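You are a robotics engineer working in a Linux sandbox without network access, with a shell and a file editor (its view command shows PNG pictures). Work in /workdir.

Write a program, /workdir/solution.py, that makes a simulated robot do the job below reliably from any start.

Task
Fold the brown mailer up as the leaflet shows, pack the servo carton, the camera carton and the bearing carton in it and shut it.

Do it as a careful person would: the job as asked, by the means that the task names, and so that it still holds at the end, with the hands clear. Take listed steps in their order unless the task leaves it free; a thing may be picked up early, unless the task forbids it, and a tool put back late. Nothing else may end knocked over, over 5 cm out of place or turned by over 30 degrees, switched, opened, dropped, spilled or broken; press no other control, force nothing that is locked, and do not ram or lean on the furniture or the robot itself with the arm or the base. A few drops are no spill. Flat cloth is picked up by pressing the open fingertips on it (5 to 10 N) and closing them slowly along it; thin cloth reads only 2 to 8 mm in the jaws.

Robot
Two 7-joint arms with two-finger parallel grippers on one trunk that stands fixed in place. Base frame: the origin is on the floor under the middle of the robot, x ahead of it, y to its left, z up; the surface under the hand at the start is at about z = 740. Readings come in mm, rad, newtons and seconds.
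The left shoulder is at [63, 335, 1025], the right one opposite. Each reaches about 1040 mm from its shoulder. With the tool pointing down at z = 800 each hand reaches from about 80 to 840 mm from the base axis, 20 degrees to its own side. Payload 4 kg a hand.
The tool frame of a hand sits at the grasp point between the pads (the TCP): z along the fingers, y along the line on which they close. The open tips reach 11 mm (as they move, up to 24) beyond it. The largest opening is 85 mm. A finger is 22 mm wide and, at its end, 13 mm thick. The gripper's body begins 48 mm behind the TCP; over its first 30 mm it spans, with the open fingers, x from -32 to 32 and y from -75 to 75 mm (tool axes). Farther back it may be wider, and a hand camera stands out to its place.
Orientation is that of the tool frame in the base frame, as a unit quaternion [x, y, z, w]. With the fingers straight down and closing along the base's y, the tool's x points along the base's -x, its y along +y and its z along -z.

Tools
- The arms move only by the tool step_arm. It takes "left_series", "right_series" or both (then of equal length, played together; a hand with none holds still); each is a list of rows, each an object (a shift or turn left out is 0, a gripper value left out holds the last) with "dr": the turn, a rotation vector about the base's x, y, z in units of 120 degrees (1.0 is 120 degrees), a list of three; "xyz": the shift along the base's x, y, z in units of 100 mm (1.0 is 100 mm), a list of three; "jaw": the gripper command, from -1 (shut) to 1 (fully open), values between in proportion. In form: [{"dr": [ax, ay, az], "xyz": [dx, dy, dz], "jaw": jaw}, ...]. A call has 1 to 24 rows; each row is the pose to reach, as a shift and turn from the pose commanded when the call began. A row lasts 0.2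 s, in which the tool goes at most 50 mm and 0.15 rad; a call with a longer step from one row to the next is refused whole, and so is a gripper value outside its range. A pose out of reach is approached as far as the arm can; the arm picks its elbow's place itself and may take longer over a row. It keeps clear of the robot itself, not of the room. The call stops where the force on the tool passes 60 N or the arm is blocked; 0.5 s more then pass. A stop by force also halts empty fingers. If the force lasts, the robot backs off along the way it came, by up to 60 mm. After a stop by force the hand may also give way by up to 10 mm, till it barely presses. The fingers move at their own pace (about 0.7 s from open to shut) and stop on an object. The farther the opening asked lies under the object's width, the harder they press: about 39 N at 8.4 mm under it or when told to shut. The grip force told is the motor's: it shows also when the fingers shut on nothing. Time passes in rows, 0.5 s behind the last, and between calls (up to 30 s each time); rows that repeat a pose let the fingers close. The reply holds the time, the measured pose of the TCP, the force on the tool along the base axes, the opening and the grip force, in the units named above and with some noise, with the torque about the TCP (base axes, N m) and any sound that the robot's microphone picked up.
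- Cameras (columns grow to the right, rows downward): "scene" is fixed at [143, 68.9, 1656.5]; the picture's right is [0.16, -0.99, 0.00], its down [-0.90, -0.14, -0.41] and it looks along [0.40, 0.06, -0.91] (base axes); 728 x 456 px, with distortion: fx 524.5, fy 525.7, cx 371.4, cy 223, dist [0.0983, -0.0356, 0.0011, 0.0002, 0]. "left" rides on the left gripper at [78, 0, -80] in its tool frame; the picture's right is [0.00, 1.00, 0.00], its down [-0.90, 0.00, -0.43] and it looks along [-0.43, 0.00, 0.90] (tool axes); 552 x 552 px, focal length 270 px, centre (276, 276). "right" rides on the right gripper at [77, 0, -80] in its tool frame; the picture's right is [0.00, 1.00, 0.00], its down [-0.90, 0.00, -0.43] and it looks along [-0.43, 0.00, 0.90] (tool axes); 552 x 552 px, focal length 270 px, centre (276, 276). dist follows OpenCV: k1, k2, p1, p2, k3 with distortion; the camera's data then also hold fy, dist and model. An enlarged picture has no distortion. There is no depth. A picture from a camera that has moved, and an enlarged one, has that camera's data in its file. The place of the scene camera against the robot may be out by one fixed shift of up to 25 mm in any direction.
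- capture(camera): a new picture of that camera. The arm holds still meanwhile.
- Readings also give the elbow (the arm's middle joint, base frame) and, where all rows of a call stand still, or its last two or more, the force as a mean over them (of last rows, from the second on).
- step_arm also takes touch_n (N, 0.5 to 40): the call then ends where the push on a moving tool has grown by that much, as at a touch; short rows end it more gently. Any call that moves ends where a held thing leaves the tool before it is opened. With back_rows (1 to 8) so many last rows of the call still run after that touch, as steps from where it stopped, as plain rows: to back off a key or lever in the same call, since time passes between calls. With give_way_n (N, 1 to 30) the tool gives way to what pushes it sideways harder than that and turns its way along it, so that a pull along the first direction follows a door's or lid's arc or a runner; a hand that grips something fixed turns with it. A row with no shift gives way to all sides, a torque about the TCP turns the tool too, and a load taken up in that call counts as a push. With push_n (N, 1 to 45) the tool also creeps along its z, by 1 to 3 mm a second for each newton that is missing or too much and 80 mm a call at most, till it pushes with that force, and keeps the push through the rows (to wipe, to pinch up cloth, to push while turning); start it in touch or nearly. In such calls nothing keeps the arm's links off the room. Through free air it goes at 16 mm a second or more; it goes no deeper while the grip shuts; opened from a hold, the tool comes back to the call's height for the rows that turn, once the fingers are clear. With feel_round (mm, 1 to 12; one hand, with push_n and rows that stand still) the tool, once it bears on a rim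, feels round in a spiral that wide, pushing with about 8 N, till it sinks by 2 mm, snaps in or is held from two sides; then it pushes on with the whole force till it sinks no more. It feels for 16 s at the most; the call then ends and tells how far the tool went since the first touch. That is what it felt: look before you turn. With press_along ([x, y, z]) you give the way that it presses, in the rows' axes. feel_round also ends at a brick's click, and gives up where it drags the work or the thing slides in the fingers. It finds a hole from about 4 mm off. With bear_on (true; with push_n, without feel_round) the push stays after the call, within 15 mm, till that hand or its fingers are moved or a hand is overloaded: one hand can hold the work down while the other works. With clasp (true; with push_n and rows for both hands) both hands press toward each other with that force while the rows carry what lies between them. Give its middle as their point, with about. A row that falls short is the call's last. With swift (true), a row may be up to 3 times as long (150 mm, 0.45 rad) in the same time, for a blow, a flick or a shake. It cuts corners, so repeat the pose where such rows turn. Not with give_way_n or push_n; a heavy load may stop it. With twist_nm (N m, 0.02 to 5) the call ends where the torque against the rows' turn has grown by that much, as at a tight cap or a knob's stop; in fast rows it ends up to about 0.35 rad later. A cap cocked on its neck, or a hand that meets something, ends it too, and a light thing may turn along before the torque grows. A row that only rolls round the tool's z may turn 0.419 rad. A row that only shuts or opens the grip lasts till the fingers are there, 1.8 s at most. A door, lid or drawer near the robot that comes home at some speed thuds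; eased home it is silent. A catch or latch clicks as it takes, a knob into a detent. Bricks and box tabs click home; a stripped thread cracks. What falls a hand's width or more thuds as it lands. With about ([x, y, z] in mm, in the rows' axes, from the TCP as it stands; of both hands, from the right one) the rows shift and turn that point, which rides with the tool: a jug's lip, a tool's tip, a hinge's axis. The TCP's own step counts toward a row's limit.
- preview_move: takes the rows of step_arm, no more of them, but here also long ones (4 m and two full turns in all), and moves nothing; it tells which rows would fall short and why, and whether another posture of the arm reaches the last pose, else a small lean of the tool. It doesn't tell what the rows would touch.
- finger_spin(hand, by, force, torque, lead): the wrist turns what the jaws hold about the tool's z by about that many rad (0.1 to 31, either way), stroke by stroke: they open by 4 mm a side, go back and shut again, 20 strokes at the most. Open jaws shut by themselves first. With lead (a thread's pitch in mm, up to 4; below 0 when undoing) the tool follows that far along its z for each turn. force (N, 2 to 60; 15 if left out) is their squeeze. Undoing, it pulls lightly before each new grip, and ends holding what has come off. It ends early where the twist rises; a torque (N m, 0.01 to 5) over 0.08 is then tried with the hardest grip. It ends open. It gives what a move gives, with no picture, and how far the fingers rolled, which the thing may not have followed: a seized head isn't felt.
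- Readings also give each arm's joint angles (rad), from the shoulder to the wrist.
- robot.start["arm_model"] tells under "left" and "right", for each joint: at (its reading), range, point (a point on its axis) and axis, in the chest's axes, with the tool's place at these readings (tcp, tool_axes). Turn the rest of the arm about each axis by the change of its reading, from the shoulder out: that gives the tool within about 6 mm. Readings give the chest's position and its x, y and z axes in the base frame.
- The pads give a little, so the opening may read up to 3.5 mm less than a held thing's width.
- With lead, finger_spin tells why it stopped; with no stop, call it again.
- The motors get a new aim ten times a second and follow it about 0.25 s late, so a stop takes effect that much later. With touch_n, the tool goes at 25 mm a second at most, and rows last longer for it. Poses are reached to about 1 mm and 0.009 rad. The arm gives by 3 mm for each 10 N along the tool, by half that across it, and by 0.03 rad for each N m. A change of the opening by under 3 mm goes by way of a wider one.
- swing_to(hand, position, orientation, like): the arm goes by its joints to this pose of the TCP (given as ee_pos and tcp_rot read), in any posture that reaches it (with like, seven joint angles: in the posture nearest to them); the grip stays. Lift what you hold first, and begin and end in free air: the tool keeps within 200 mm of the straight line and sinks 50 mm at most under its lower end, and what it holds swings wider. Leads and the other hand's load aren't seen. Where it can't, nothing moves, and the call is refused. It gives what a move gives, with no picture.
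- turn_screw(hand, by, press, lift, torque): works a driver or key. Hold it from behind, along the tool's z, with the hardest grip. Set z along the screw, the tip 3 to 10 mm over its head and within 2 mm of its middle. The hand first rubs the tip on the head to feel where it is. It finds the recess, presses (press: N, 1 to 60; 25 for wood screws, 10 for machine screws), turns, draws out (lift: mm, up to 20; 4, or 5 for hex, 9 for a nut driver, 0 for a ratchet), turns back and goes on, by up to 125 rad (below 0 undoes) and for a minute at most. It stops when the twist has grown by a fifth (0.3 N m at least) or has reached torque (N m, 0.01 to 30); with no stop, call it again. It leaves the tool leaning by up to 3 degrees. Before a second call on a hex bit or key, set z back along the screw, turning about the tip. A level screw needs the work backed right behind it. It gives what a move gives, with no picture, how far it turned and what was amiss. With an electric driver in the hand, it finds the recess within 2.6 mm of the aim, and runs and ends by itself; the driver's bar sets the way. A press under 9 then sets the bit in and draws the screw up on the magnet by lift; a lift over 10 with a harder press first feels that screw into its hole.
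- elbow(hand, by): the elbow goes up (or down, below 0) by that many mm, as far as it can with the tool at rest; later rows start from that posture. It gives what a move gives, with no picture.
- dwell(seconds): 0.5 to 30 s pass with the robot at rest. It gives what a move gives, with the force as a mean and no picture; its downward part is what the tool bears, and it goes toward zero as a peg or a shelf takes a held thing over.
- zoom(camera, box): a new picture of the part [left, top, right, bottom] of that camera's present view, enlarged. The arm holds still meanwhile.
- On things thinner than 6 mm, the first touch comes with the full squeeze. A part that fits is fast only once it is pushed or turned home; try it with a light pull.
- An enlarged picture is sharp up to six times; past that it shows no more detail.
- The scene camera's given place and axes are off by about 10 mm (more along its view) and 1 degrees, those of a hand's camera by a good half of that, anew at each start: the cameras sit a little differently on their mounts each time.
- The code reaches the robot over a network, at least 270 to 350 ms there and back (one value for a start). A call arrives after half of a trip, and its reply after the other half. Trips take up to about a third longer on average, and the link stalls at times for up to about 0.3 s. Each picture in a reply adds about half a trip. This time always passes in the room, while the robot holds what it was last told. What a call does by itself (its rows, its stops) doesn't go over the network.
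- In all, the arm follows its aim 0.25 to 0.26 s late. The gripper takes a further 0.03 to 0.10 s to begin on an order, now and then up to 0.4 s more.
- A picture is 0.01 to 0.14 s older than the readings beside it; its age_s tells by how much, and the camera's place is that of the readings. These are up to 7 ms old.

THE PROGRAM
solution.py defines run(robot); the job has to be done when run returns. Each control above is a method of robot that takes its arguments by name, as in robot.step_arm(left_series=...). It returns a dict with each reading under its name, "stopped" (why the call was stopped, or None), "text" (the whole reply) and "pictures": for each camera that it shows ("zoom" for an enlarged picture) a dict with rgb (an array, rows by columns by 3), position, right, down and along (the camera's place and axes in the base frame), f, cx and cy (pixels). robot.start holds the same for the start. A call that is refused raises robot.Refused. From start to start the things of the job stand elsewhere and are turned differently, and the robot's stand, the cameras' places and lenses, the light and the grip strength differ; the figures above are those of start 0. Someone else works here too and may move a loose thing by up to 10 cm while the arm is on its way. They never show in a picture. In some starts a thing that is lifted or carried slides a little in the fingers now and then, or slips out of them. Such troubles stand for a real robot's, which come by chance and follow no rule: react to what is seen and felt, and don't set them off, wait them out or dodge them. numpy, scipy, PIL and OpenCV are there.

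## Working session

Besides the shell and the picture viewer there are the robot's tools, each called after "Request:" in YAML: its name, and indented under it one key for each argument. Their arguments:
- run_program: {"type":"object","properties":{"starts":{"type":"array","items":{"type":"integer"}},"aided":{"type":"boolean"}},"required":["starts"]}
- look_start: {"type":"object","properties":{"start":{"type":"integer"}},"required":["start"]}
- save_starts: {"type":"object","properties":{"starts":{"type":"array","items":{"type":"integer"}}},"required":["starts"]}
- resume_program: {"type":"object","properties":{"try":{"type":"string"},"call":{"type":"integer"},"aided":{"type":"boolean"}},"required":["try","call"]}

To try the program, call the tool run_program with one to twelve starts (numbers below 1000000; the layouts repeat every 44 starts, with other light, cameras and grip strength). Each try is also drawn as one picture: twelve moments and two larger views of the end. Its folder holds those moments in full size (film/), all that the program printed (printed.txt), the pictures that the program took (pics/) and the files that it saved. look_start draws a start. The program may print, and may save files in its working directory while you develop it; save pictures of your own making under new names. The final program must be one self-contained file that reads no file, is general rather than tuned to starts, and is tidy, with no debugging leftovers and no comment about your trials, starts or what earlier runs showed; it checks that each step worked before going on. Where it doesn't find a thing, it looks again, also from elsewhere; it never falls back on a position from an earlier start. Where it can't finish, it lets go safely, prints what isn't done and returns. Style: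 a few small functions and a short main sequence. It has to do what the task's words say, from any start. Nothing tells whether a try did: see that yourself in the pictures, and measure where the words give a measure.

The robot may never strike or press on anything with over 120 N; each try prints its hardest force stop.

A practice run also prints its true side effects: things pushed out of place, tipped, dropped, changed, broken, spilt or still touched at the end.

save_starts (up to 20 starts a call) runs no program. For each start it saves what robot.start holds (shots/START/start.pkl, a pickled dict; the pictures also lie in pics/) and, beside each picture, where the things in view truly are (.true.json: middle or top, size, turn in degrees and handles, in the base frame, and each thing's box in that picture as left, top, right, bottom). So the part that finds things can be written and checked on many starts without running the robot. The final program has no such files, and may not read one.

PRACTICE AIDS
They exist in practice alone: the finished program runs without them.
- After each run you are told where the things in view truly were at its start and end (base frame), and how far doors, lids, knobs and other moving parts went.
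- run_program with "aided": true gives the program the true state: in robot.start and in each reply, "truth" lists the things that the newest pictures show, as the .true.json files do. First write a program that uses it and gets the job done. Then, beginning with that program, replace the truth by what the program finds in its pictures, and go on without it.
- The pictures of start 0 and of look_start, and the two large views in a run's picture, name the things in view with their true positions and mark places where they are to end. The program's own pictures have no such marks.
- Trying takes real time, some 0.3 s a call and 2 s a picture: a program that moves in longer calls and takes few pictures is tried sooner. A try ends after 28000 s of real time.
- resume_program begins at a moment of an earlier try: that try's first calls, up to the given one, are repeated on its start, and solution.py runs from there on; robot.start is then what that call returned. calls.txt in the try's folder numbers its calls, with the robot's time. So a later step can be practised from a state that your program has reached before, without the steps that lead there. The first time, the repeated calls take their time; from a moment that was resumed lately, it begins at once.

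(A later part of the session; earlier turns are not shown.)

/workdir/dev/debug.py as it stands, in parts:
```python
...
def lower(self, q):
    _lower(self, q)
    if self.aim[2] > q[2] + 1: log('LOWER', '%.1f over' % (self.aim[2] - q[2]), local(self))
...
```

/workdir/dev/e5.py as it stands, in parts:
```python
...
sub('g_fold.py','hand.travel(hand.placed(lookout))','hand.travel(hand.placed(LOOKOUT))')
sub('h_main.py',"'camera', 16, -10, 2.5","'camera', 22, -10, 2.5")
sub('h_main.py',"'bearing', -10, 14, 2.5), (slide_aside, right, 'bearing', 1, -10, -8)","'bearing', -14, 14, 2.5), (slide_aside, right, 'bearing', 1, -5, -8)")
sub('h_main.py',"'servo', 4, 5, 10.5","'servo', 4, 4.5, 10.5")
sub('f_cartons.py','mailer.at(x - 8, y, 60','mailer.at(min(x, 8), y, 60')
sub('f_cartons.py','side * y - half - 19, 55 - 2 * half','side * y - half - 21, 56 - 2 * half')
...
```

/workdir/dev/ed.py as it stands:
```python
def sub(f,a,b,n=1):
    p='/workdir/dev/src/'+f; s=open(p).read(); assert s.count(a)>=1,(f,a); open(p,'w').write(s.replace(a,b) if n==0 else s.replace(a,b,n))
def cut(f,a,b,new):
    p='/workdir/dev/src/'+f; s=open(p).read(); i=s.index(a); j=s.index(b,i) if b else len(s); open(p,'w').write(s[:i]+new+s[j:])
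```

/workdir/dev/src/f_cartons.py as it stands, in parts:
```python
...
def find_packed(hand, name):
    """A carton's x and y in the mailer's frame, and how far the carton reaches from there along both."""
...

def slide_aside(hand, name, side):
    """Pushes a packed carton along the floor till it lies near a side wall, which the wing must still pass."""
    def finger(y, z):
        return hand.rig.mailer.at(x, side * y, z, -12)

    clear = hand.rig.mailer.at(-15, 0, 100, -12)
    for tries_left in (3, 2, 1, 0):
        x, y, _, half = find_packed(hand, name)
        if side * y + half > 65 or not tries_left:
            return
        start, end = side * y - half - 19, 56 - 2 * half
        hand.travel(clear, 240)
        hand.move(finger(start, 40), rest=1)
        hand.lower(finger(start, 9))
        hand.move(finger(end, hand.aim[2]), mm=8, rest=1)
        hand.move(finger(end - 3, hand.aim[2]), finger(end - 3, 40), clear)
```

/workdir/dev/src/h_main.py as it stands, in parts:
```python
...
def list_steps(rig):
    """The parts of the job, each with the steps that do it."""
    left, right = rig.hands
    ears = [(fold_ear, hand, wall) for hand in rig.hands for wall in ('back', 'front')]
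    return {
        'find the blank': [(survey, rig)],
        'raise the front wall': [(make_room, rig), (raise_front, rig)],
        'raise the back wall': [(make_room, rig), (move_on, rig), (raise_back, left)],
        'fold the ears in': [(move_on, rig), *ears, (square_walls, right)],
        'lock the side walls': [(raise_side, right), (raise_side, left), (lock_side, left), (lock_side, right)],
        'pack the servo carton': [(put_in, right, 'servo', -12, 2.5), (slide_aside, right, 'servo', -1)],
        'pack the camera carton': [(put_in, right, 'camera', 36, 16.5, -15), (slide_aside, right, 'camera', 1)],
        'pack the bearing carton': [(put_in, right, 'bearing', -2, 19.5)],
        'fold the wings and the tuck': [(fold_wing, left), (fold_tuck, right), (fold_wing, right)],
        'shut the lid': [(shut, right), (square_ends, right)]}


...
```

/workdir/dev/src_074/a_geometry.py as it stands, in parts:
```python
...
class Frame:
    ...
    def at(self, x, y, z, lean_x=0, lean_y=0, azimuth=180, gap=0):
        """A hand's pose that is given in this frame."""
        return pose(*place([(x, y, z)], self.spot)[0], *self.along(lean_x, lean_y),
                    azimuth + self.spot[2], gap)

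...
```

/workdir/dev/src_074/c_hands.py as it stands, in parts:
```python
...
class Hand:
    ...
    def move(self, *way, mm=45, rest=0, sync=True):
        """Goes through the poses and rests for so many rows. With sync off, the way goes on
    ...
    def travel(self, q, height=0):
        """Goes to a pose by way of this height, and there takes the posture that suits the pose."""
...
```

```bash
cd /workdir; cat dev/src/a_geometry.py; cat dev/src/b_vision.py; cat dev/ed.py
```

```text
"""Folds the mailer, packs the three cartons into it and shuts it.

Lengths are in mm and angles in degrees; heights count from the table top. The mailer's own
frame lies in the middle of its floor, with x toward the lid and y to the left.
"""
import contextlib
import itertools
import re

import cv2
import numpy as np
from scipy.spatial.transform import Rotation

TABLE = np.array([0, 0, 740.0])
SIDE = {'left': 1, 'right': -1}


class Failed(Exception):
    """A step did not work; the text says what is not done."""


# ---------------------------------------------------------------- geometry

def vec(*values):
    return np.array(values, float)


def unit(vector):
    return vector / np.linalg.norm(vector)


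def sin(angle):
    return np.sin(np.radians(angle))


def cos(angle):
    return np.cos(np.radians(angle))


def wrap(angle, period=360):
    return (angle + period / 2) % period - period / 2


def turn(rotation_vector):
    return cv2.Rodrigues(np.radians(vec(*rotation_vector)))[0]


def grid(*axes):
    return np.stack(np.meshgrid(*axes, indexing='ij'), -1).reshape(-1, len(axes)).astype(float)


def place(points, spots):
    """Points of a thing in the base frame, for one (x, y, yaw) of the thing or for many."""
    x, y, yaw = np.moveaxis(np.asarray(spots, float)[..., None], -2, 0)
    px, py, pz = np.asarray(points, float).T
    return np.stack(np.broadcast_arrays(x + cos(yaw) * px - sin(yaw) * py,
                                        y + sin(yaw) * px + cos(yaw) * py, pz), -1)


def pose(x, y, z, lean_x=0, lean_y=0, azimuth=180, gap=0):
    """A hand's pose: where its fingertips are, the way the tool's back leans, the side its
    camera is on, and the opening of the fingers."""
    return vec(x, y, z, lean_x, lean_y, azimuth, gap)


def shift(x=0, y=0, z=0):
    return vec(x, y, z, 0, 0, 0, 0)


def with_gap(q, gap):
    return vec(*q[:6], gap)


class Frame:
    """The place of a thing on the table."""

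    def __init__(self, x, y, yaw):
        self.spot = vec(x, y, yaw)

    def along(self, x, y):
        return place([(x, y, 0)], (0, 0, self.spot[2]))[0, :2]

    def at(self, x, y, z, lean_x=0, lean_y=0, azimuth=180, gap=0):
        """A hand's pose that is given in this frame."""
        return pose(*place([(x, y, z)], self.spot)[0], *self.along(lean_x, lean_y),
                    azimuth + self.spot[2], gap)

    def local(self, spot):
        """The x and y of a place in this frame."""
        return place([(*(spot - self.spot)[:2], 0)], (0, 0, -self.spot[2]))[0, :2]

    def near(self, spot, mm, degrees):
        error = self.spot - spot
        return np.hypot(*error[:2]) < mm and abs(wrap(error[2])) < degrees


# ---------------------------------------------------------------- the mailer

def list_panels():
    """name: (the panel it hangs on, the way it points, how far out its crease is, outline)"""
    def scaled(points, sx, sy):
        return [(sx * x, sy * y) for x, y in points]

    def across(points):
        return points + scaled(points[::-1], 1, -1)

    def lengthwise(points):
        return points + scaled(points[::-1], -1, 1)

    panels = {
        'floor': (None, (0, 0), 0, across([(-51.2, 87.2), (51.2, 87.2)])),
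        'front': ('floor', (-1, 0), 51.2, across(
            [(-51.2, 84.6), (-111.8, 84.6), (-111.8, 11.3), (-106, 9.5), (-101.5, 3)])),
        'back': ('floor', (1, 0), 51.2, across([(51.2, 84.6), (111.7, 84.6)])),
        'lid': ('back', (1, 0), 111.7, across([(111.7, 77.7), (211.4, 77.7)])),
        'tuck': ('lid', (1, 0), 211.4, across(
            [(211.4, 72.8), (244, 72.8), (252.5, 70.7), (259.7, 65.7), (264, 59.5), (266, 51)]))}
    ear = [(54.5, 84.6), (55.5, 129), (58.4, 131.4), (94, 131.4), (108.4, 106.8), (109.8, 84.6)]
    wing = [(115, 77.7), (115.5, 84), (119.7, 95.5), (124.9, 103.1), (132.3, 111), (143.1, 120),
            (155.5, 128.8), (187, 128.8), (206, 77.7)]
    for side, s in SIDE.items():
        for name, parent, crease, outline in (
                ('front ear', 'front', 84.6, scaled(ear, -1, 1)),
                ('back ear', 'back', 84.6, ear),
                ('wing', 'lid', 77.7, wing),
                ('outer', 'floor', 87.2, lengthwise([(52.6, 87.2), (52.6, 147.8)])),
                ('ridge', side + ' outer', 147.8, lengthwise([(48.7, 147.8), (48.7, 153.2)])),
                ('inner', side + ' ridge', 153.2,
                 lengthwise([(48.5, 153.2), (45.5, 212), (10, 212), (8, 214.5)]))):
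            panels[f'{side} {name}'] = (parent, (0, s), crease, scaled(outline, 1, s))
    return panels


def rim_of(outline, spacing=7):
    """Points along an outline, each with the direction that points out of it."""
    corners = np.c_[outline, np.ones(len(outline))]
    up = (0, 0, np.sign(cv2.contourArea(np.float32(outline), oriented=True)))
    points, outward = [], []
    for a, b in zip(corners, np.roll(corners, -1, 0)):
        length = np.linalg.norm(b - a)
        count = int(length / spacing)
        points += [a + (b - a) * (k + .5) / count for k in range(count)]
        outward += [np.cross(b - a, up) / length] * count
    return np.array(points), np.array(outward)


PANELS = list_panels()
RIMS = {name: rim_of(panel[3]) for name, panel in PANELS.items()}
CREASES = list(PANELS)[1:]


class Mailer(Frame):
    """The mailer's place and the angles of its creases, as last seen and as expected."""

    def __init__(self, x, y, yaw, angles=None):
        super().__init__(x, y, yaw)
        self.angles = dict.fromkeys(CREASES, 0.0) | (angles or {})
        self.expected = dict.fromkeys(CREASES, (0, .3))

    def expect(self, angles, doubt):
        self.angles.update(angles)
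        self.expected.update({name: (angle, doubt) for name, angle in angles.items()})

    def hinged(self):
        """The turn and shift of each panel from where it lies in the flat blank."""
        moves = {'floor': (np.eye(3), np.zeros(3))}
        for name in CREASES:
            parent, (dx, dy), crease, _ = PANELS[name]
            fold, hinge = turn(vec(dy, -dx, 0) * self.angles[name]), vec(dx * crease, dy * crease, 1)
            turned, shifted = moves[parent]
            moves[name] = turned @ fold, shifted + turned @ (hinge - fold @ hinge)
        return moves

    def outlines(self):
        return [place(np.c_[PANELS[name][3], np.ones(len(PANELS[name][3]))] @ turned.T + shifted, self.spot)
                for name, (turned, shifted) in self.hinged().items()]

    def rim(self, out=0.0, up=0.0):
        """The edge points of all panels in the mailer's frame, moved out of and off each panel."""
        return np.vstack([(RIMS[name][0] + out * RIMS[name][1] + (0, 0, up)) @ turned.T + shifted
                          for name, (turned, shifted) in self.hinged().items()])


# ---------------------------------------------------------------- seeing

CARD, MAT = 1, -1


class Camera:
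    """What is learnt about a camera: the shift and turn of its mount, the shift of its arm's
    readings, and its colour cast."""
    DOUBT = [4, 4, 8, .5, .5, .5, 1.5, 1.5, 1.5]

    def __init__(self):
        self.error, self.cast = np.zeros(9), 0.0


class View:
    """A picture, with its pixels sorted into brown card, blue mat and all else."""

    def __init__(self, picture, camera):
        self.picture, self.camera = picture, camera
        self.axes = np.array([picture['right'], picture['down'], picture['along']])
        self.rgb = cv2.GaussianBlur(np.float32(picture['rgb']), (0, 0), .7) + 4
        self.warmth = self.rgb[..., 0] - self.rgb[..., 2]
        self.sort_pixels()

    def sort_pixels(self):
        red, green, blue = np.moveaxis(np.log(self.rgb), 2, 0)
        self.tint, self.greenness = red - blue - self.camera.cast, green - (red + blue) / 2
        plain = (abs(self.greenness - .04) < .12) & (self.rgb.max(2) > 30)
        warm = self.tint > np.where(self.rgb[..., 0] > 250, .1, .2)
        self.kind = np.float32(CARD * (plain & warm & (self.tint < 1.2))
                               + MAT * (plain & (self.tint < -.1) & (self.tint > -.8)))

    def local(self, points):
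        mount, twist, arm = self.camera.error.reshape(3, 3)
        return (points + (TABLE + arm - self.picture['position'])) @ (turn(twist) @ self.axes).T + mount

    def project(self, points):
        picture, local = self.picture, self.local(points)
        x, y = np.moveaxis(local[..., :2] / np.maximum(local[..., 2:], 10), -1, 0)
        if 'dist' in picture:
            k1, k2, p1, p2, k3 = picture['dist']
            r2 = np.minimum(x * x + y * y, 1.5)
            gain = 1 + r2 * (k1 + r2 * (k2 + r2 * k3))
            x, y = (x * gain + 2 * p1 * x * y + p2 * (r2 + 2 * x * x),
                    y * gain + 2 * p2 * x * y + p1 * (r2 + 2 * y * y))
        return np.stack([picture['cx'] + picture['f'] * x,
                         picture['cy'] + picture.get('fy', picture['f']) * y], -1) - .5

    def ground(self):
        """Where the line of sight through each pixel meets the table."""
        picture, (rows, columns) = self.picture, np.indices(self.kind.shape)
        rays = np.dstack([columns - picture['cx'], rows - picture['cy'], 0 * rows + picture['f']]) @ self.axes
        eye = picture['position'] - TABLE
        return eye - rays * eye[2] / np.minimum(rays[..., 2:], -1)

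    def cover(self, outlines):
        """The pixels that these outlines fill."""
        mask = np.zeros(self.kind.shape, np.uint8)
        for outline in outlines:
            if self.local(outline)[:, 2].min() > 10:
                cv2.fillPoly(mask, [np.int32(self.project(outline) * 16)], 1, shift=4)
        return mask


def read(image, pixels, smooth=False):
    """The image's values at rows of pixels; 0 outside it."""
    return cv2.remap(image, np.float32(pixels), None, cv2.INTER_LINEAR if smooth else cv2.INTER_NEAREST)


def search(views, mailer, spots):
    """Of these places, the one where most of the mailer's edges have card inside and mat outside."""
    inner, outer, scores = mailer.rim(-10)[::6], mailer.rim(14)[::6], []
    for some in np.array_split(spots, len(spots) // 4000 + 1):
        pairs = [read(view.kind, view.project(place(inner, some)))
                 - read(view.kind, view.project(place(outer, some))) for view in views]
        scores.append((np.hstack(pairs) == CARD - MAT).sum(1))
    return spots[np.hstack(scores).argmax()]


def match_edges(view, mailer, reach):
    """Looks for the step from card to mat near each point of the mailer's expected silhouette.
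    Gives the points found, the way out at each, where the step lies that way and how sure it is,
    and the share of the points in sight that were found."""
    points, beside, above = (place(mailer.rim(*by), mailer.spot) for by in ((0, 0), (1, 0), (0, 1)))
    pixels = view.project(points)
    tangent = view.project(points + np.cross(above - points, beside - points)) - pixels
    way = tangent[:, ::-1] * (1, -1) / (np.linalg.norm(tangent, axis=1, keepdims=True) + 1e-9)
    mask = np.float32(view.cover(mailer.outlines()))
    way *= np.diff(read(mask, pixels[:, None] + vec(3, -3)[:, None] * way[:, None]))
    line = pixels[:, None] + np.arange(-reach - 3, reach + 4)[:, None] * way[:, None]
    kind, warmth = (np.lib.stride_tricks.sliding_window_view(values, 7, 1)
                    for values in (read(view.kind, line), read(view.warmth, line, True)))
    step = (kind[..., 0] == CARD) & (kind[..., 6] == MAT)
    strength = step * (warmth[..., :3].sum(2) - warmth[..., 4:].sum(2))
    best = (strength * np.exp(-np.linspace(-1, 1, 2 * reach + 1) ** 2 / 2)).argmax(1)
    found = np.flatnonzero(strength.max(1) > 40)
    profile = warmth[found, best[found]]
    card_share = ((profile - profile[:, 6:]) / (profile[:, :1] - profile[:, 6:])).clip(0, 1)
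    thickness = abs(((view.project(above) - pixels) * way).sum(1))[found]
    offset = best[found] - reach - 3.5 + card_share.sum(1) - thickness
    noise = np.hypot(.5, .5 * view.picture['f'] / view.local(points[found])[:, 2])
    in_sight = way.any(1) & (kind[:, reach, [0, 6]] != 0).all(1)
    return found, way[found], (pixels[found] * way[found]).sum(1) + offset, noise, in_sight.sum()


def fit(views, mailer, cameras=(), reaches=(14, 14, 8, 8, 4, 3, 3)):
    """Moves and bends the mailer, and corrects these cameras, till its edges match the views.
    Gives the share of the visible edges that match, and how far off its place may be."""
    def put(values):
        mailer.spot = values[:3]
        mailer.angles = dict(zip(CREASES, values[3:]))
        for camera, error in zip(cameras, values[3 + len(CREASES):].reshape(-1, 9)):
            camera.error = error

    def misses(values):
        put(values)
        points = place(mailer.rim(), mailer.spot)
        return np.hstack([((view.project(points[found]) * way).sum(1) - seen) / noise
                          for view, (found, way, seen, noise, _) in zip(views, matches)])

    usual, leeway = np.transpose(list(mailer.expected.values()))
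    errors = [camera.error for camera in cameras]
    values = np.hstack([mailer.spot, list(mailer.angles.values()), *errors])
    expected = np.hstack([mailer.spot, usual, *errors])
    doubt = np.hstack([5, 5, 2, leeway, Camera.DOUBT * len(cameras)])
    for reach in reaches:
        matches = [match_edges(view, mailer, reach) for view in views]
        miss = misses(values)
        slopes = np.stack([(misses(values + nudge) - miss) / .01 for nudge in .01 * np.eye(len(values))], 1)
        weighted = slopes.T / (1 + (3 * miss / reach) ** 2)
        spread = np.linalg.inv(weighted @ slopes + np.diag(doubt ** -2))
        values = values - spread @ (weighted @ miss + (values - expected) / doubt ** 2)
        put(values)
    matched = (abs(miss) < 2.5).sum() / max(sum(match[4] for match in matches), 30)
    return matched, np.sqrt(np.diag(spread)[:3] @ (1, 1, 4))


def likeliest_angle(views, mailer, table, crease, usual):
    """The angle of this crease at which the mailer covers the most card and the least mat, on the table."""
    def evidence(view):
        square = np.ones((7, 7), np.uint8)
        on_table = read(table.support, cells(view.ground())) > 15
        return cv2.erode(view.kind, square).clip(0, 1) * on_table + cv2.dilate(view.kind, square).clip(-1, 0)

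    def overlap(angle):
        outlines = Mailer(*mailer.spot, mailer.angles | {crease: angle}).outlines()
        return sum((image * view.cover(outlines)).sum() for view, image in zip(views, images)) - 5 * abs(angle - usual)

    images = list(map(evidence, views))
    return max(range(usual % 5, usual + 15, 5), key=overlap)


def learn_casts(views, mailer):
    """Sets each camera's colour cast from the tints of the blank and of the mat around it."""
    inner, outer = (place(mailer.rim(out), mailer.spot) for out in (-10, 14))
    for camera in {view.camera for view in views}:
        tints = np.hstack([read(view.tint, view.project(np.stack([inner, outer])))
                           for view in views if view.camera is camera])
        card, mat = tints[:, (tints[0] > .1) & (tints[1] < .1) & (tints[1] != 0)]
        if len(mat) > 30:
            camera.cast += (np.median(card) + 2 * np.median(mat)) / 3
    for view in views:
        view.sort_pixels()


# ---------------------------------------------------------------- the table and the cartons

CELL = 5
MAP_X, MAP_Y = np.arange(100, 950, CELL), np.arange(-450, 700, CELL)
MAP = grid(MAP_X, MAP_Y, [0]).reshape(len(MAP_X), len(MAP_Y), 3)
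CARTONS = {'camera': (46, 46, 16), 'bearing': (50, 36, 16), 'servo': (56, 42, 21)}


def cells(points):
    return (points[..., 1::-1] - (MAP_Y[0], MAP_X[0])) / CELL


def patches(outlines):
    """The map's cells under these outlines."""
    mask = np.zeros(MAP.shape[:2], np.uint8)
    for outline in outlines:
        cv2.fillPoly(mask, [np.int32(cells(outline).round())], 1)
    return mask


def filled(mask, size):
    """The mask with its holes and bays of less than so many cells filled."""
    return cv2.morphologyEx(np.uint8(mask), cv2.MORPH_CLOSE, np.ones((size, size), np.uint8))


def depth_in(mask):
    """How far each cell lies inside the mask; below 0 outside it."""
    inside, outside = (cv2.distanceTransform(np.uint8(part), cv2.DIST_L2, 5) for part in (mask > 0, mask == 0))
    return (inside - outside) * CELL


def distance_to(spot):
    return np.linalg.norm(MAP[..., :2] - spot[:2], axis=2)


def mat_seen(views, mailer):
    """The cells where the mat is bare or lies under the mailer, and the mat's front edge."""
    square = np.ones((5, 5), np.uint8)
    bare = np.max([cv2.morphologyEx(np.uint8(read(view.kind, view.project(MAP)) == MAT), cv2.MORPH_OPEN, square)
                   for view in views], 0)
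    _, parts = cv2.connectedComponents(filled(bare | patches(mailer.outlines()), 5))
    mat = parts == parts.flat[distance_to(mailer.spot).argmin()]
    front = MAP_X[((mat & bare).sum(1) > 30).argmax()]
    return mat & (MAP[..., 0] >= front), front


def carton_pixels(view, mailer, name):
    """1 where the view shows this carton's colour, 0.5 for white, -1 for the mat, the mailer and
    the other cartons, and a little less than 0 for all else."""
    tint, greenness, red = view.tint, view.greenness, view.rgb[..., 0]
    over_mailer = cv2.dilate(view.cover(mailer.outlines()), np.ones((5, 5))) > 0
    floor = view.project(place(grid(range(-40, 41, 5), range(-70, 71, 5), [0]), mailer.spot)[None])
    floor_tint, floor_red = np.median(read(tint, floor)), np.median(read(red, floor))
    card = over_mailer & (view.kind == CARD)
    dark = view.rgb.max(2) < np.where(over_mailer & (tint < 0), 22, 35)
    bright = red > min(1.3 * np.median(red[view.kind == MAT]), 250)
    orange = tint > np.select([bright, over_mailer], [.25, max(floor_tint, 0) + .7], .7)
    colours = {'camera': (greenness > .14) & (tint < -.15), 'servo': (greenness < -.14) & (tint < .1),
               'bearing': (abs(greenness - .15) < .3) & orange & ~card}
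    other = (view.kind == MAT) | np.any(list(colours.values()), 0)
    contrast = abs(tint - floor_tint) * over_mailer * (floor_tint > .2)
    label = (contrast > .25) & (red > 1.2 * floor_red)
    classes = [dark, filled(colours[name], 5) > 0, other, label, card & (contrast < .15), bright & ~card]
    return np.float32(np.select(classes, [-.01, 1, -1, .5, -1, .5], -.1))


def carton_corners(name):
    length, width, height = CARTONS[name]
    return grid((-length / 2, length / 2), (-width / 2, width / 2), (0, height))


def find_carton(views, mailer, name, likely):
    """The place of a carton, or None; likely is a map of where its middle may lie."""
    images = [carton_pixels(view, mailer, name) for view in views]
    tops = np.array([read(image, view.project(MAP + (0, 0, CARTONS[name][2])))
                     for view, image in zip(views, images)])
    seen = np.maximum((tops != 0).sum(0), 1)
    colour, ground = (np.float32((tops == value).sum(0) / seen) for value in (1, -1))
    middle, large = (cv2.boxFilter(3 * colour - .5 * ground, -1, (n, n), normalize=False) for n in (15, 23))
    island = (cv2.blur(colour, (7, 7)) - (large - middle) / 304 - .4) * likely
    if island.max() < .15:
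        return None

    def overlap(spot):
        total = 0
        for view, image in zip(views, images):
            corners = view.project(place(carton_corners(name), spot)) * 2
            (left, top), (right, bottom) = np.int32(corners.min(0) - 2), np.int32(corners.max(0) + 3)
            if max(right - left, bottom - top) < 600:
                mask = np.zeros((bottom - top, right - left), np.uint8)
                cv2.fillConvexPoly(mask, cv2.convexHull(np.int32((corners - (left, top)) * 16)), 1, shift=4)
                part = cv2.warpAffine(image, np.float32([[2, 0, -left], [0, 2, -top]]), mask.shape[::-1])
                total += (part * mask).sum()
        return total

    spot = MAP.reshape(-1, 3)[island.argmax()]
    spot = max(spot + grid((-8, 0, 8), (-8, 0, 8), range(0, 180, 15)), key=overlap)
    for size in (4, 3, 2, 1.5, 1, .5):
        spot = max(spot + size * grid((0, -1, 1), (0, -1, 1), (0, -1.5, 1.5)), key=overlap)
    return Frame(*spot)


def sub(f,a,b,n=1):
    p='/workdir/dev/src/'+f; s=open(p).read(); assert s.count(a)>=1,(f,a); open(p,'w').write(s.replace(a,b) if n==0 else s.replace(a,b,n))
def cut(f,a,b,new):
    p='/workdir/dev/src/'+f; s=open(p).read(); i=s.index(a); j=s.index(b,i) if b else len(s); open(p,'w').write(s[:i]+new+s[j:])
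```

```bash
cd /workdir/dev; cp -r src src_076; PYTHONPATH=. python3 - <<'E'
from ed import *
cut('f_cartons.py','def slide_aside',None,'''def slide_aside(hand, name, edge):
    """Pushes a packed carton straight and along the floor till its outer side lies at this y,
    which leaves room for a wing."""
    def finger(y, z):
        return hand.rig.mailer.at(x, side * y, z, -12)

    side, clear = np.sign(edge), hand.rig.mailer.at(-15, 0, 100, -12)
    x, y, _, half = find_packed(hand, name)
    for slack in (-3, 4, 4):
        if side * y + half > abs(edge) - slack:
            return
        start, end = side * y - half - 19, abs(edge) - 11.3 - 2 * half
        hand.travel(clear, 240)
        hand.move(finger(start, 40), rest=1)
        hand.lower(finger(start, 9))
        hand.move(finger(end, hand.aim[2]), mm=8, rest=1)
        hand.move(finger(end - 3, hand.aim[2]), finger(end - 3, 40), clear)
        x, y, _, half = find_packed(hand, name)


''')
sub('h_main.py',"(slide_aside, right, 'servo', -1)","(slide_aside, right, 'servo', -65)")
sub('h_main.py',"(slide_aside, right, 'camera', 1)","(slide_aside, right, 'camera', 67)")
E
cd /workdir; diff dev/src_076/f_cartons.py dev/src/f_cartons.py; tail -c 200 dev/src/f_cartons.py | cat -A | tail -5; awk 'length>120' dev/src/*.py; grep -n "slide_aside" dev/debug.py dev/sim.py; dev/mk 0: fail=12; python3 dev/sim.py 16:21 | tail -20
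```

```text
161,162c161,163
< def slide_aside(hand, name, side):
<     """Pushes a packed carton along the floor till it lies near a side wall, which the wing must still pass."""
---
> def slide_aside(hand, name, edge):
>     """Pushes a packed carton straight and along the floor till its outer side lies at this y,
>     which leaves room for a wing."""
166,169c167,170
<     clear = hand.rig.mailer.at(-15, 0, 100, -12)
<     for tries_left in (3, 2, 1, 0):
<         x, y, _, half = find_packed(hand, name)
<         if side * y + half > 65 or not tries_left:
---
>     side, clear = np.sign(edge), hand.rig.mailer.at(-15, 0, 100, -12)
>     x, y, _, half = find_packed(hand, name)
>     for slack in (-3, 4, 4):
>         if side * y + half > abs(edge) - slack:
171c172
<         start, end = side * y - half - 19, 56 - 2 * half
---
>         start, end = side * y - half - 19, abs(edge) - 11.3 - 2 * half
176a178
>         x, y, _, half = find_packed(hand, name)
        hand.move(finger(end, hand.aim[2]), mm=8, rest=1)$
        hand.move(finger(end - 3, hand.aim[2]), finger(end - 3, 40), clear)$
        x, y, _, half = find_packed(hand, name)$
$
$
1651 lines 01:17
16 put_in | Rj7(5) 0@16 5@3 7@41
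17 slide_aside | 
18 put_in | Rj7(1) 5@38
19 slide_aside | 
20 put_in | Rj7(6) 6@1 6@34 7@4
time 259.0
```

Request:
run_program:
  starts: [160,135,164,166,167,168,169,171,172,173,174,175]
  aided: true

```text
start 160: the program ran to its end; ended at 1283 s after 604 calls; force stops 0; side effects: none; picture: runs/077_start160/film.png
truly, at the start (base frame, mm): brown mailer middle [341.0, 151.0, 741.0], turned -82.0 degrees; servo carton middle [405.0, -146.0, 750.0], turned -21.0 degrees; brown mailer inside top [345.0, 151.0, 742.0], turned -82.0 degrees; camera carton middle [543.0, -81.0, 748.0], turned -109.0 degrees; bearing carton middle [596.0, -161.0, 748.0], turned 108.0 degrees; brown mailer left lid wing middle [488.0, 271.0, 741.0], turned to 0.0 degrees (shut 90.0, open 0.0); brown mailer left back ear middle [406.0, 267.0, 741.0], turned to 0.0 degrees (shut 90.0, open 0.0); brown mailer lid middle [501.0, 173.0, 741.0], turned to -0.0 degrees (shut 90.0, open 0.0); blue plug middle [479.0, -385.0, 745.0], turned -90.0 degrees; brown mailer back wall middle [422.0, 162.0, 741.0], turned to -0.0 degrees (shut 90.0, open 0.0); gear cover middle [488.0, 428.0, 756.0], turned -90.0 degrees; brown mailer tuck flap middle [577.0, 183.0, 741.0], turned to -0.0 degrees (shut 90.0, open 0.0); brown mailer left outer wall middle [325.0, 267.0, 741.0], turned to -0.0 degrees (shut 90.0, open 0.0); brown mailer left wall top middle [321.0, 300.0, 741.0], turned to -0.0 degrees (shut 90.0, open 0.0); pin cap middle [360.0, 418.0, 752.0], turned 90.0 degrees; brown mailer left inner wall middle [316.0, 332.0, 741.0], turned to -0.0 degrees (shut 90.0, open 0.0)
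truly, at the end (base frame, mm): brown mailer middle [472.0, 142.0, 741.0], turned -78.0 degrees; gear arm middle [360.0, 495.0, 757.0], turned -90.0 degrees; pin cap middle [360.0, 418.0, 752.0], turned 90.0 degrees; claw link middle [295.0, 495.0, 757.0], turned -90.0 degrees; parts board middle [410.0, 470.0, 747.0], turned -90.0 degrees; pin cap middle [295.0, 418.0, 752.0], turned 90.0 degrees; right claw finger middle [482.0, 512.0, 764.0], turned -90.0 degrees; brown mailer right wall top middle [490.0, 59.0, 802.0], turned to 87.7 degrees (shut 90.0, open 0.0); gear cover middle [488.0, 428.0, 756.0], turned -90.0 degrees; brown mailer right front ear middle [461.0, 53.0, 770.0], turned to 89.4 degrees (shut 90.0, open 0.0); brown mailer right lid wing middle [488.0, 67.0, 778.0], turned to 90.4 degrees (shut 90.0, open 0.0); brown mailer right outer wall middle [490.0, 57.0, 772.0], turned to 89.6 degrees (shut 90.0, open 0.0); brown mailer right inner wall middle [489.0, 63.0, 773.0], turned to 91.6 degrees (shut 90.0, open 0.0); brown mailer left wall top middle [455.0, 225.0, 802.0], turned to 85.9 degrees (shut 90.0, open 0.0); brown mailer lid middle [472.0, 142.0, 800.0], turned to 90.6 degrees (shut 90.0, open 0.0); brown mailer front wall middle [422.0, 131.0, 771.0], turned to 89.2 degrees (shut 90.0, open 0.0)
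truly, parts that move: brown mailer left lid wing turns from 90 (shut) to 0 (open) degrees: 0 at the start, 0 to 164.4 on the way, 90.6 at the end; brown mailer left back ear turns from 90 (shut) to 0 (open) degrees: 0 at the start, -0.9 to 147.8 on the way, 91.1 at the end; brown mailer lid turns from 90 (shut) to 0 (open) degrees: -0 at the start, -0 to 90.9 on the way, 90.6 at the end; brown mailer back wall turns from 90 (shut) to 0 (open) degrees: -0 at the start, -0.1 to 92.4 on the way, 91.2 at the end; brown mailer tuck flap turns from 90 (shut) to 0 (open) degrees: -0 at the start, -36.1 to 113.7 on the way, 88.9 at the end; brown mailer left outer wall turns from 90 (shut) to 0 (open) degrees: -0 at the start, -0 to 90.6 on the way, 89.6 at the end; brown mailer left wall top turns from 90 (shut) to 0 (open) degrees: -0 at the start, -3.2 to 89.1 on the way, 85.9 at the end; brown mailer left inner wall turns from 90 (shut) to 0 (open) degrees: -0 at the start, -0 to 126.8 on the way, 93.4 at the end
The mailer is folded, packed and shut.

start 135: the program ran to its end; ended at 1399 s after 644 calls; force stops 0; side effects: none; picture: runs/077_start135/film.png
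truly, at the start (base frame, mm): brown mailer middle [441.0, 123.0, 741.0], turned -100.0 degrees; servo carton middle [483.0, -199.0, 750.0], turned -113.0 degrees; brown mailer inside top [445.0, 122.0, 743.0], turned -100.0 degrees; camera carton middle [531.0, -108.0, 748.0], turned 179.0 degrees; bearing carton middle [656.0, -165.0, 748.0], turned 37.0 degrees; brown mailer back wall middle [522.0, 109.0, 741.0], turned to 0.0 degrees (shut 90.0, open 0.0); brown mailer left back ear middle [539.0, 214.0, 741.0], turned to 0.0 degrees (shut 90.0, open 0.0); brown mailer lid middle [601.0, 95.0, 741.0], turned to -0.0 degrees (shut 90.0, open 0.0); brown mailer left lid wing middle [618.0, 193.0, 741.0], turned to -0.0 degrees (shut 90.0, open 0.0); brown mailer left outer wall middle [462.0, 239.0, 741.0], turned to -0.0 degrees (shut 90.0, open 0.0); brown mailer left wall top middle [468.0, 271.0, 741.0], turned to 0.0 degrees (shut 90.0, open 0.0); brown mailer right inner wall middle [410.0, -57.0, 741.0], turned to -0.0 degrees (shut 90.0, open 0.0); brown mailer right back ear middle [502.0, 4.0, 741.0], turned to 0.0 degrees (shut 90.0, open 0.0); brown mailer right lid wing middle [584.0, -3.0, 741.0], turned to 0.0 degrees (shut 90.0, open 0.0); brown mailer front wall middle [361.0, 137.0, 741.0], turned to 0.0 degrees (shut 90.0, open 0.0); brown mailer left inner wall middle [473.0, 303.0, 741.0], turned to 0.0 degrees (shut 90.0, open 0.0)
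truly, at the end (base frame, mm): claw link middle [345.0, 495.0, 757.0], turned -90.0 degrees; gear arm middle [410.0, 495.0, 757.0], turned -90.0 degrees; pin cap middle [345.0, 418.0, 752.0], turned 90.0 degrees; pin cap middle [410.0, 418.0, 752.0], turned 90.0 degrees; brown mailer right wall top middle [491.0, 49.0, 802.0], turned to 86.2 degrees (shut 90.0, open 0.0); parts board middle [460.0, 470.0, 747.0], turned -90.0 degrees; brown mailer right front ear middle [462.0, 43.0, 770.0], turned to 89.4 degrees (shut 90.0, open 0.0); right claw finger middle [532.0, 512.0, 764.0], turned -90.0 degrees; brown mailer right lid wing middle [489.0, 56.0, 778.0], turned to 90.9 degrees (shut 90.0, open 0.0); brown mailer right outer wall middle [491.0, 46.0, 772.0], turned to 89.6 degrees (shut 90.0, open 0.0); brown mailer right inner wall middle [490.0, 52.0, 773.0], turned to 93.1 degrees (shut 90.0, open 0.0); gear cover middle [538.0, 428.0, 756.0], turned -90.0 degrees; brown mailer lid middle [474.0, 131.0, 800.0], turned to 90.8 degrees (shut 90.0, open 0.0); brown mailer front wall middle [423.0, 121.0, 771.0], turned to 89.1 degrees (shut 90.0, open 0.0); brown mailer tuck flap middle [425.0, 121.0, 771.0], turned to 88.8 degrees (shut 90.0, open 0.0); brown mailer left wall top middle [457.0, 214.0, 802.0], turned to 89.6 degrees (shut 90.0, open 0.0)
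truly, parts that move: brown mailer back wall turns from 90 (shut) to 0 (open) degrees: 0 at the start, -0.1 to 92.4 on the way, 91.3 at the end; brown mailer left back ear turns from 90 (shut) to 0 (open) degrees: 0 at the start, -0.9 to 148.8 on the way, 91.1 at the end; brown mailer lid turns from 90 (shut) to 0 (open) degrees: -0 at the start, -0.3 to 91.3 on the way, 90.8 at the end; brown mailer left lid wing turns from 90 (shut) to 0 (open) degrees: -0 at the start, -0 to 163.3 on the way, 91.1 at the end; brown mailer left outer wall turns from 90 (shut) to 0 (open) degrees: -0 at the start, -0.1 to 90.5 on the way, 89.5 at the end; brown mailer left wall top turns from 90 (shut) to 0 (open) degrees: 0 at the start, -3.1 to 90.6 on the way, 89.6 at the end; brown mailer right inner wall turns from 90 (shut) to 0 (open) degrees: -0 at the start, -0 to 128.4 on the way, 93.1 at the end; brown mailer right back ear turns from 90 (shut) to 0 (open) degrees: 0 at the start, -7.6 to 149.8 on the way, 89.5 at the end
put_in: the bearing carton is not in the fingers
The mailer is folded, packed and shut.

start 164: the program ran to its end; ended at 1279 s after 603 calls; force stops 0; side effects: none; picture: runs/077_start164/film.png
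truly, at the start (base frame, mm): brown mailer middle [447.0, 180.0, 741.0], turned -90.0 degrees; servo carton middle [475.0, -77.0, 750.0], turned -174.0 degrees; brown mailer inside top [451.0, 180.0, 742.0], turned -90.0 degrees; camera carton middle [509.0, -145.0, 748.0], turned -85.0 degrees; bearing carton middle [554.0, -27.0, 748.0], turned 16.0 degrees; blue plug middle [529.0, -285.0, 745.0], turned -90.0 degrees; brown mailer right inner wall middle [449.0, -3.0, 741.0], turned to -0.0 degrees (shut 90.0, open 0.0); blue plug middle [529.0, -345.0, 745.0], turned -90.0 degrees; brown mailer left back ear middle [526.0, 287.0, 741.0], turned to 0.0 degrees (shut 90.0, open 0.0); blue lead middle [421.0, -315.0, 742.0]; brown mailer left outer wall middle [446.0, 297.0, 741.0], turned to -0.0 degrees (shut 90.0, open 0.0); brown mailer right wall top middle [448.0, 29.0, 741.0], turned to -0.0 degrees (shut 90.0, open 0.0); brown mailer left wall top middle [446.0, 330.0, 741.0], turned to -0.0 degrees (shut 90.0, open 0.0); brown mailer left lid wing middle [608.0, 281.0, 741.0], turned to 0.0 degrees (shut 90.0, open 0.0); brown mailer back wall middle [529.0, 181.0, 741.0], turned to -0.0 degrees (shut 90.0, open 0.0); brown mailer left inner wall middle [446.0, 363.0, 741.0], turned to -0.0 degrees (shut 90.0, open 0.0)
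truly, at the end (base frame, mm): brown mailer middle [497.0, 190.0, 741.0], turned -82.0 degrees; pin cap middle [345.0, 518.0, 752.0], turned 90.0 degrees; pin cap middle [410.0, 518.0, 752.0], turned 90.0 degrees; claw link middle [345.0, 595.0, 757.0], turned -90.0 degrees; gear arm middle [410.0, 595.0, 757.0], turned -90.0 degrees; parts board middle [460.0, 570.0, 747.0], turned -90.0 degrees; brown mailer left wall top middle [484.0, 274.0, 802.0], turned to 88.3 degrees (shut 90.0, open 0.0); gear cover middle [538.0, 528.0, 756.0], turned -90.0 degrees; brown mailer left front ear middle [456.0, 269.0, 770.0], turned to 89.4 degrees (shut 90.0, open 0.0); brown mailer right wall top middle [509.0, 107.0, 802.0], turned to 88.7 degrees (shut 90.0, open 0.0); brown mailer left outer wall middle [484.0, 277.0, 772.0], turned to 89.5 degrees (shut 90.0, open 0.0); brown mailer left lid wing middle [486.0, 267.0, 778.0], turned to 89.0 degrees (shut 90.0, open 0.0); brown mailer left inner wall middle [485.0, 271.0, 772.0], turned to 91.0 degrees (shut 90.0, open 0.0); right claw finger middle [532.0, 612.0, 764.0], turned -90.0 degrees; brown mailer right front ear middle [480.0, 103.0, 770.0], turned to 89.4 degrees (shut 90.0, open 0.0); brown mailer right outer wall middle [510.0, 104.0, 772.0], turned to 89.5 degrees (shut 90.0, open 0.0)
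truly, parts that move: brown mailer right inner wall turns from 90 (shut) to 0 (open) degrees: -0 at the start, -0 to 126.9 on the way, 90.6 at the end; brown mailer left back ear turns from 90 (shut) to 0 (open) degrees: 0 at the start, -1.2 to 148.5 on the way, 89.4 at the end; brown mailer left outer wall turns from 90 (shut) to 0 (open) degrees: -0 at the start, -0 to 90.6 on the way, 89.5 at the end; brown mailer right wall top turns from 90 (shut) to 0 (open) degrees: -0 at the start, -3.3 to 90.8 on the way, 88.7 at the end; brown mailer left wall top turns from 90 (shut) to 0 (open) degrees: -0 at the start, -3.3 to 89.2 on the way, 88.3 at the end; brown mailer left lid wing turns from 90 (shut) to 0 (open) degrees: 0 at the start, 0 to 161.2 on the way, 89 at the end; brown mailer back wall turns from 90 (shut) to 0 (open) degrees: -0 at the start, -0.1 to 92.4 on the way, 91.1 at the end; brown mailer left inner wall turns from 90 (shut) to 0 (open) degrees: -0 at the start, -0 to 127.3 on the way, 91 at the end
The mailer is folded, packed and shut.

start 166: the program ran to its end; ended at 1271 s after 591 calls; force stops 0; side effects: none; picture: runs/077_start166/film.png
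truly, at the start (base frame, mm): brown mailer middle [436.0, 99.0, 741.0], turned -116.0 degrees; servo carton middle [475.0, -104.0, 750.0], turned -82.0 degrees; brown mailer inside top [440.0, 97.0, 742.0], turned -116.0 degrees; camera carton middle [385.0, -193.0, 748.0], turned 73.0 degrees; bearing carton middle [516.0, -205.0, 748.0], turned -120.0 degrees; brown mailer left back ear middle [555.0, 159.0, 741.0], turned to 0.0 degrees (shut 90.0, open 0.0); brown mailer left outer wall middle [488.0, 204.0, 741.0], turned to -0.0 degrees (shut 90.0, open 0.0); blue plug middle [529.0, -385.0, 745.0], turned -90.0 degrees; brown mailer left wall top middle [503.0, 233.0, 741.0], turned to -0.0 degrees (shut 90.0, open 0.0); brown mailer left inner wall middle [517.0, 262.0, 741.0], turned to -0.0 degrees (shut 90.0, open 0.0); brown mailer back wall middle [509.0, 62.0, 741.0], turned to -0.0 degrees (shut 90.0, open 0.0); blue plug middle [529.0, -445.0, 745.0], turned -90.0 degrees; brown mailer left front ear middle [412.0, 230.0, 741.0], turned to -0.0 degrees (shut 90.0, open 0.0); brown mailer left lid wing middle [626.0, 116.0, 741.0], turned to 0.0 degrees (shut 90.0, open 0.0); blue lead middle [421.0, -415.0, 742.0]; brown mailer front wall middle [364.0, 135.0, 741.0], turned to 0.0 degrees (shut 90.0, open 0.0)
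truly, at the end (base frame, mm): brown mailer middle [469.0, 142.0, 741.0], turned -79.0 degrees; claw link middle [345.0, 495.0, 757.0], turned -90.0 degrees; gear arm middle [410.0, 495.0, 757.0], turned -90.0 degrees; pin cap middle [345.0, 418.0, 752.0], turned 90.0 degrees; pin cap middle [410.0, 418.0, 752.0], turned 90.0 degrees; brown mailer right wall top middle [485.0, 59.0, 802.0], turned to 85.6 degrees (shut 90.0, open 0.0); parts board middle [460.0, 470.0, 747.0], turned -90.0 degrees; brown mailer right front ear middle [457.0, 54.0, 770.0], turned to 89.5 degrees (shut 90.0, open 0.0); right claw finger middle [532.0, 512.0, 764.0], turned -90.0 degrees; brown mailer right outer wall middle [485.0, 56.0, 772.0], turned to 89.6 degrees (shut 90.0, open 0.0); brown mailer right lid wing middle [485.0, 67.0, 778.0], turned to 90.7 degrees (shut 90.0, open 0.0); brown mailer right inner wall middle [484.0, 62.0, 773.0], turned to 93.7 degrees (shut 90.0, open 0.0); gear cover middle [538.0, 428.0, 756.0], turned -90.0 degrees; brown mailer left wall top middle [453.0, 225.0, 802.0], turned to 88.2 degrees (shut 90.0, open 0.0); brown mailer lid middle [470.0, 142.0, 800.0], turned to 92.0 degrees (shut 90.0, open 0.0); brown mailer front wall middle [419.0, 132.0, 771.0], turned to 90.7 degrees (shut 90.0, open 0.0)
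truly, parts that move: brown mailer left back ear turns from 90 (shut) to 0 (open) degrees: 0 at the start, -1.4 to 147 on the way, 91.2 at the end; brown mailer left outer wall turns from 90 (shut) to 0 (open) degrees: -0 at the start, -0 to 90.6 on the way, 89.5 at the end; brown mailer left wall top turns from 90 (shut) to 0 (open) degrees: -0 at the start, -2.9 to 89.7 on the way, 88.2 at the end; brown mailer left inner wall turns from 90 (shut) to 0 (open) degrees: -0 at the start, -0 to 126.2 on the way, 91.1 at the end; brown mailer back wall turns from 90 (shut) to 0 (open) degrees: -0 at the start, -0.1 to 92.4 on the way, 89.7 at the end; brown mailer left front ear turns from 90 (shut) to 0 (open) degrees: -0 at the start, -8.6 to 145.8 on the way, 89.4 at the end; brown mailer left lid wing turns from 90 (shut) to 0 (open) degrees: 0 at the start, 0 to 164.8 on the way, 91.5 at the end; brown mailer front wall turns from 90 (shut) to 0 (open) degrees: 0 at the start, 0 to 142.5 on the way, 90.7 at the end
The mailer is folded, packed and shut.

start 167: the program ran to its end; ended at 1279 s after 602 calls; force stops 0; side effects: none; picture: runs/077_start167/film.png
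truly, at the start (base frame, mm): brown mailer middle [512.0, 99.0, 741.0], turned -45.0 degrees; servo carton middle [505.0, -205.0, 750.0], turned -123.0 degrees; brown mailer inside top [515.0, 102.0, 742.0], turned -45.0 degrees; camera carton middle [615.0, -122.0, 748.0], turned -143.0 degrees; bearing carton middle [510.0, -118.0, 748.0], turned -81.0 degrees; brown mailer left outer wall middle [429.0, 182.0, 741.0], turned to -0.0 degrees (shut 90.0, open 0.0); brown mailer left wall top middle [405.0, 205.0, 741.0], turned to -0.0 degrees (shut 90.0, open 0.0); brown mailer left inner wall middle [382.0, 228.0, 741.0], turned to -0.0 degrees (shut 90.0, open 0.0); brown mailer left front ear middle [380.0, 118.0, 741.0], turned to -0.0 degrees (shut 90.0, open 0.0); brown mailer left back ear middle [493.0, 231.0, 741.0], turned to 0.0 degrees (shut 90.0, open 0.0); brown mailer front wall middle [455.0, 42.0, 741.0], turned to 0.0 degrees (shut 90.0, open 0.0); brown mailer back wall middle [570.0, 157.0, 741.0], turned to -0.0 degrees (shut 90.0, open 0.0); brown mailer left lid wing middle [556.0, 284.0, 741.0], turned to 0.0 degrees (shut 90.0, open 0.0); pin cap middle [395.0, 368.0, 752.0], turned 90.0 degrees; pin cap middle [460.0, 368.0, 752.0], turned 90.0 degrees; blue plug middle [579.0, -435.0, 745.0], turned -90.0 degrees
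truly, at the end (base frame, mm): brown mailer middle [474.0, 106.0, 741.0], turned -78.0 degrees; claw link middle [395.0, 445.0, 757.0], turned -90.0 degrees; brown mailer right wall top middle [492.0, 23.0, 802.0], turned to 85.4 degrees (shut 90.0, open 0.0); gear arm middle [460.0, 445.0, 757.0], turned -90.0 degrees; pin cap middle [395.0, 368.0, 752.0], turned 90.0 degrees; brown mailer right front ear middle [463.0, 17.0, 770.0], turned to 89.4 degrees (shut 90.0, open 0.0); brown mailer right lid wing middle [491.0, 31.0, 778.0], turned to 91.0 degrees (shut 90.0, open 0.0); brown mailer right outer wall middle [492.0, 21.0, 772.0], turned to 89.6 degrees (shut 90.0, open 0.0); pin cap middle [460.0, 368.0, 752.0], turned 90.0 degrees; brown mailer right inner wall middle [491.0, 27.0, 773.0], turned to 93.8 degrees (shut 90.0, open 0.0); parts board middle [510.0, 420.0, 747.0], turned -90.0 degrees; brown mailer lid middle [474.0, 106.0, 800.0], turned to 91.2 degrees (shut 90.0, open 0.0); brown mailer front wall middle [424.0, 95.0, 771.0], turned to 89.5 degrees (shut 90.0, open 0.0); brown mailer tuck flap middle [426.0, 96.0, 771.0], turned to 88.4 degrees (shut 90.0, open 0.0); right claw finger middle [582.0, 462.0, 764.0], turned -90.0 degrees; gear cover middle [588.0, 378.0, 756.0], turned -90.0 degrees
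truly, parts that move: brown mailer left outer wall turns from 90 (shut) to 0 (open) degrees: -0 at the start, -0 to 90.6 on the way, 89.5 at the end; brown mailer left wall top turns from 90 (shut) to 0 (open) degrees: -0 at the start, -3.6 to 88.7 on the way, 87.5 at the end; brown mailer left inner wall turns from 90 (shut) to 0 (open) degrees: -0 at the start, -0 to 124.8 on the way, 91.8 at the end; brown mailer left front ear turns from 90 (shut) to 0 (open) degrees: -0 at the start, -11.3 to 146.2 on the way, 89.4 at the end; brown mailer left back ear turns from 90 (shut) to 0 (open) degrees: 0 at the start, -1 to 150.6 on the way, 91.2 at the end; brown mailer front wall turns from 90 (shut) to 0 (open) degrees: 0 at the start, 0 to 143.8 on the way, 89.5 at the end; brown mailer back wall turns from 90 (shut) to 0 (open) degrees: -0 at the start, -0.1 to 92.4 on the way, 90.9 at the end; brown mailer left lid wing turns from 90 (shut) to 0 (open) degrees: 0 at the start, 0 to 163.5 on the way, 90 at the end
The mailer is folded, packed and shut.

start 168: the program ran to its end; ended at 1261 s after 589 calls; force stops 0; side effects: none; picture: runs/077_start168/film.png
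truly, at the start (base frame, mm): brown mailer middle [418.0, 80.0, 741.0], turned -80.0 degrees; servo carton middle [605.0, -169.0, 750.0], turned -171.0 degrees; brown mailer inside top [422.0, 81.0, 742.0], turned -80.0 degrees; camera carton middle [412.0, -178.0, 748.0], turned -88.0 degrees; bearing carton middle [588.0, -89.0, 748.0], turned -40.0 degrees; brown mailer left back ear middle [477.0, 200.0, 741.0], turned to 0.0 degrees (shut 90.0, open 0.0); brown mailer left lid wing middle [560.0, 207.0, 741.0], turned to 0.0 degrees (shut 90.0, open 0.0); brown mailer left outer wall middle [397.0, 196.0, 741.0], turned to -0.0 degrees (shut 90.0, open 0.0); brown mailer left wall top middle [391.0, 229.0, 741.0], turned to -0.0 degrees (shut 90.0, open 0.0); brown mailer left inner wall middle [385.0, 260.0, 741.0], turned to -0.0 degrees (shut 90.0, open 0.0); brown mailer back wall middle [498.0, 95.0, 741.0], turned to -0.0 degrees (shut 90.0, open 0.0); brown mailer lid middle [577.0, 109.0, 741.0], turned to -0.0 degrees (shut 90.0, open 0.0); brown mailer tuck flap middle [652.0, 123.0, 741.0], turned to -0.0 degrees (shut 90.0, open 0.0); brown mailer left front ear middle [320.0, 171.0, 741.0], turned to -0.0 degrees (shut 90.0, open 0.0); pin cap middle [460.0, 418.0, 752.0], turned 90.0 degrees; gear cover middle [588.0, 428.0, 756.0], turned -90.0 degrees
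truly, at the end (base frame, mm): brown mailer middle [470.0, 145.0, 741.0], turned -78.0 degrees; claw link middle [395.0, 495.0, 757.0], turned -90.0 degrees; pin cap middle [395.0, 418.0, 752.0], turned 90.0 degrees; gear arm middle [460.0, 495.0, 757.0], turned -90.0 degrees; pin cap middle [460.0, 418.0, 752.0], turned 90.0 degrees; brown mailer right wall top middle [488.0, 62.0, 802.0], turned to 85.8 degrees (shut 90.0, open 0.0); brown mailer right front ear middle [459.0, 57.0, 770.0], turned to 89.4 degrees (shut 90.0, open 0.0); parts board middle [510.0, 470.0, 747.0], turned -90.0 degrees; brown mailer right lid wing middle [486.0, 70.0, 778.0], turned to 89.8 degrees (shut 90.0, open 0.0); brown mailer right outer wall middle [488.0, 60.0, 772.0], turned to 89.6 degrees (shut 90.0, open 0.0); brown mailer right inner wall middle [487.0, 66.0, 773.0], turned to 93.5 degrees (shut 90.0, open 0.0); brown mailer left wall top middle [453.0, 228.0, 802.0], turned to 88.5 degrees (shut 90.0, open 0.0); right claw finger middle [582.0, 512.0, 764.0], turned -90.0 degrees; gear cover middle [588.0, 428.0, 756.0], turned -90.0 degrees; brown mailer lid middle [471.0, 145.0, 800.0], turned to 90.3 degrees (shut 90.0, open 0.0); brown mailer tuck flap middle [422.0, 135.0, 772.0], turned to 89.3 degrees (shut 90.0, open 0.0)
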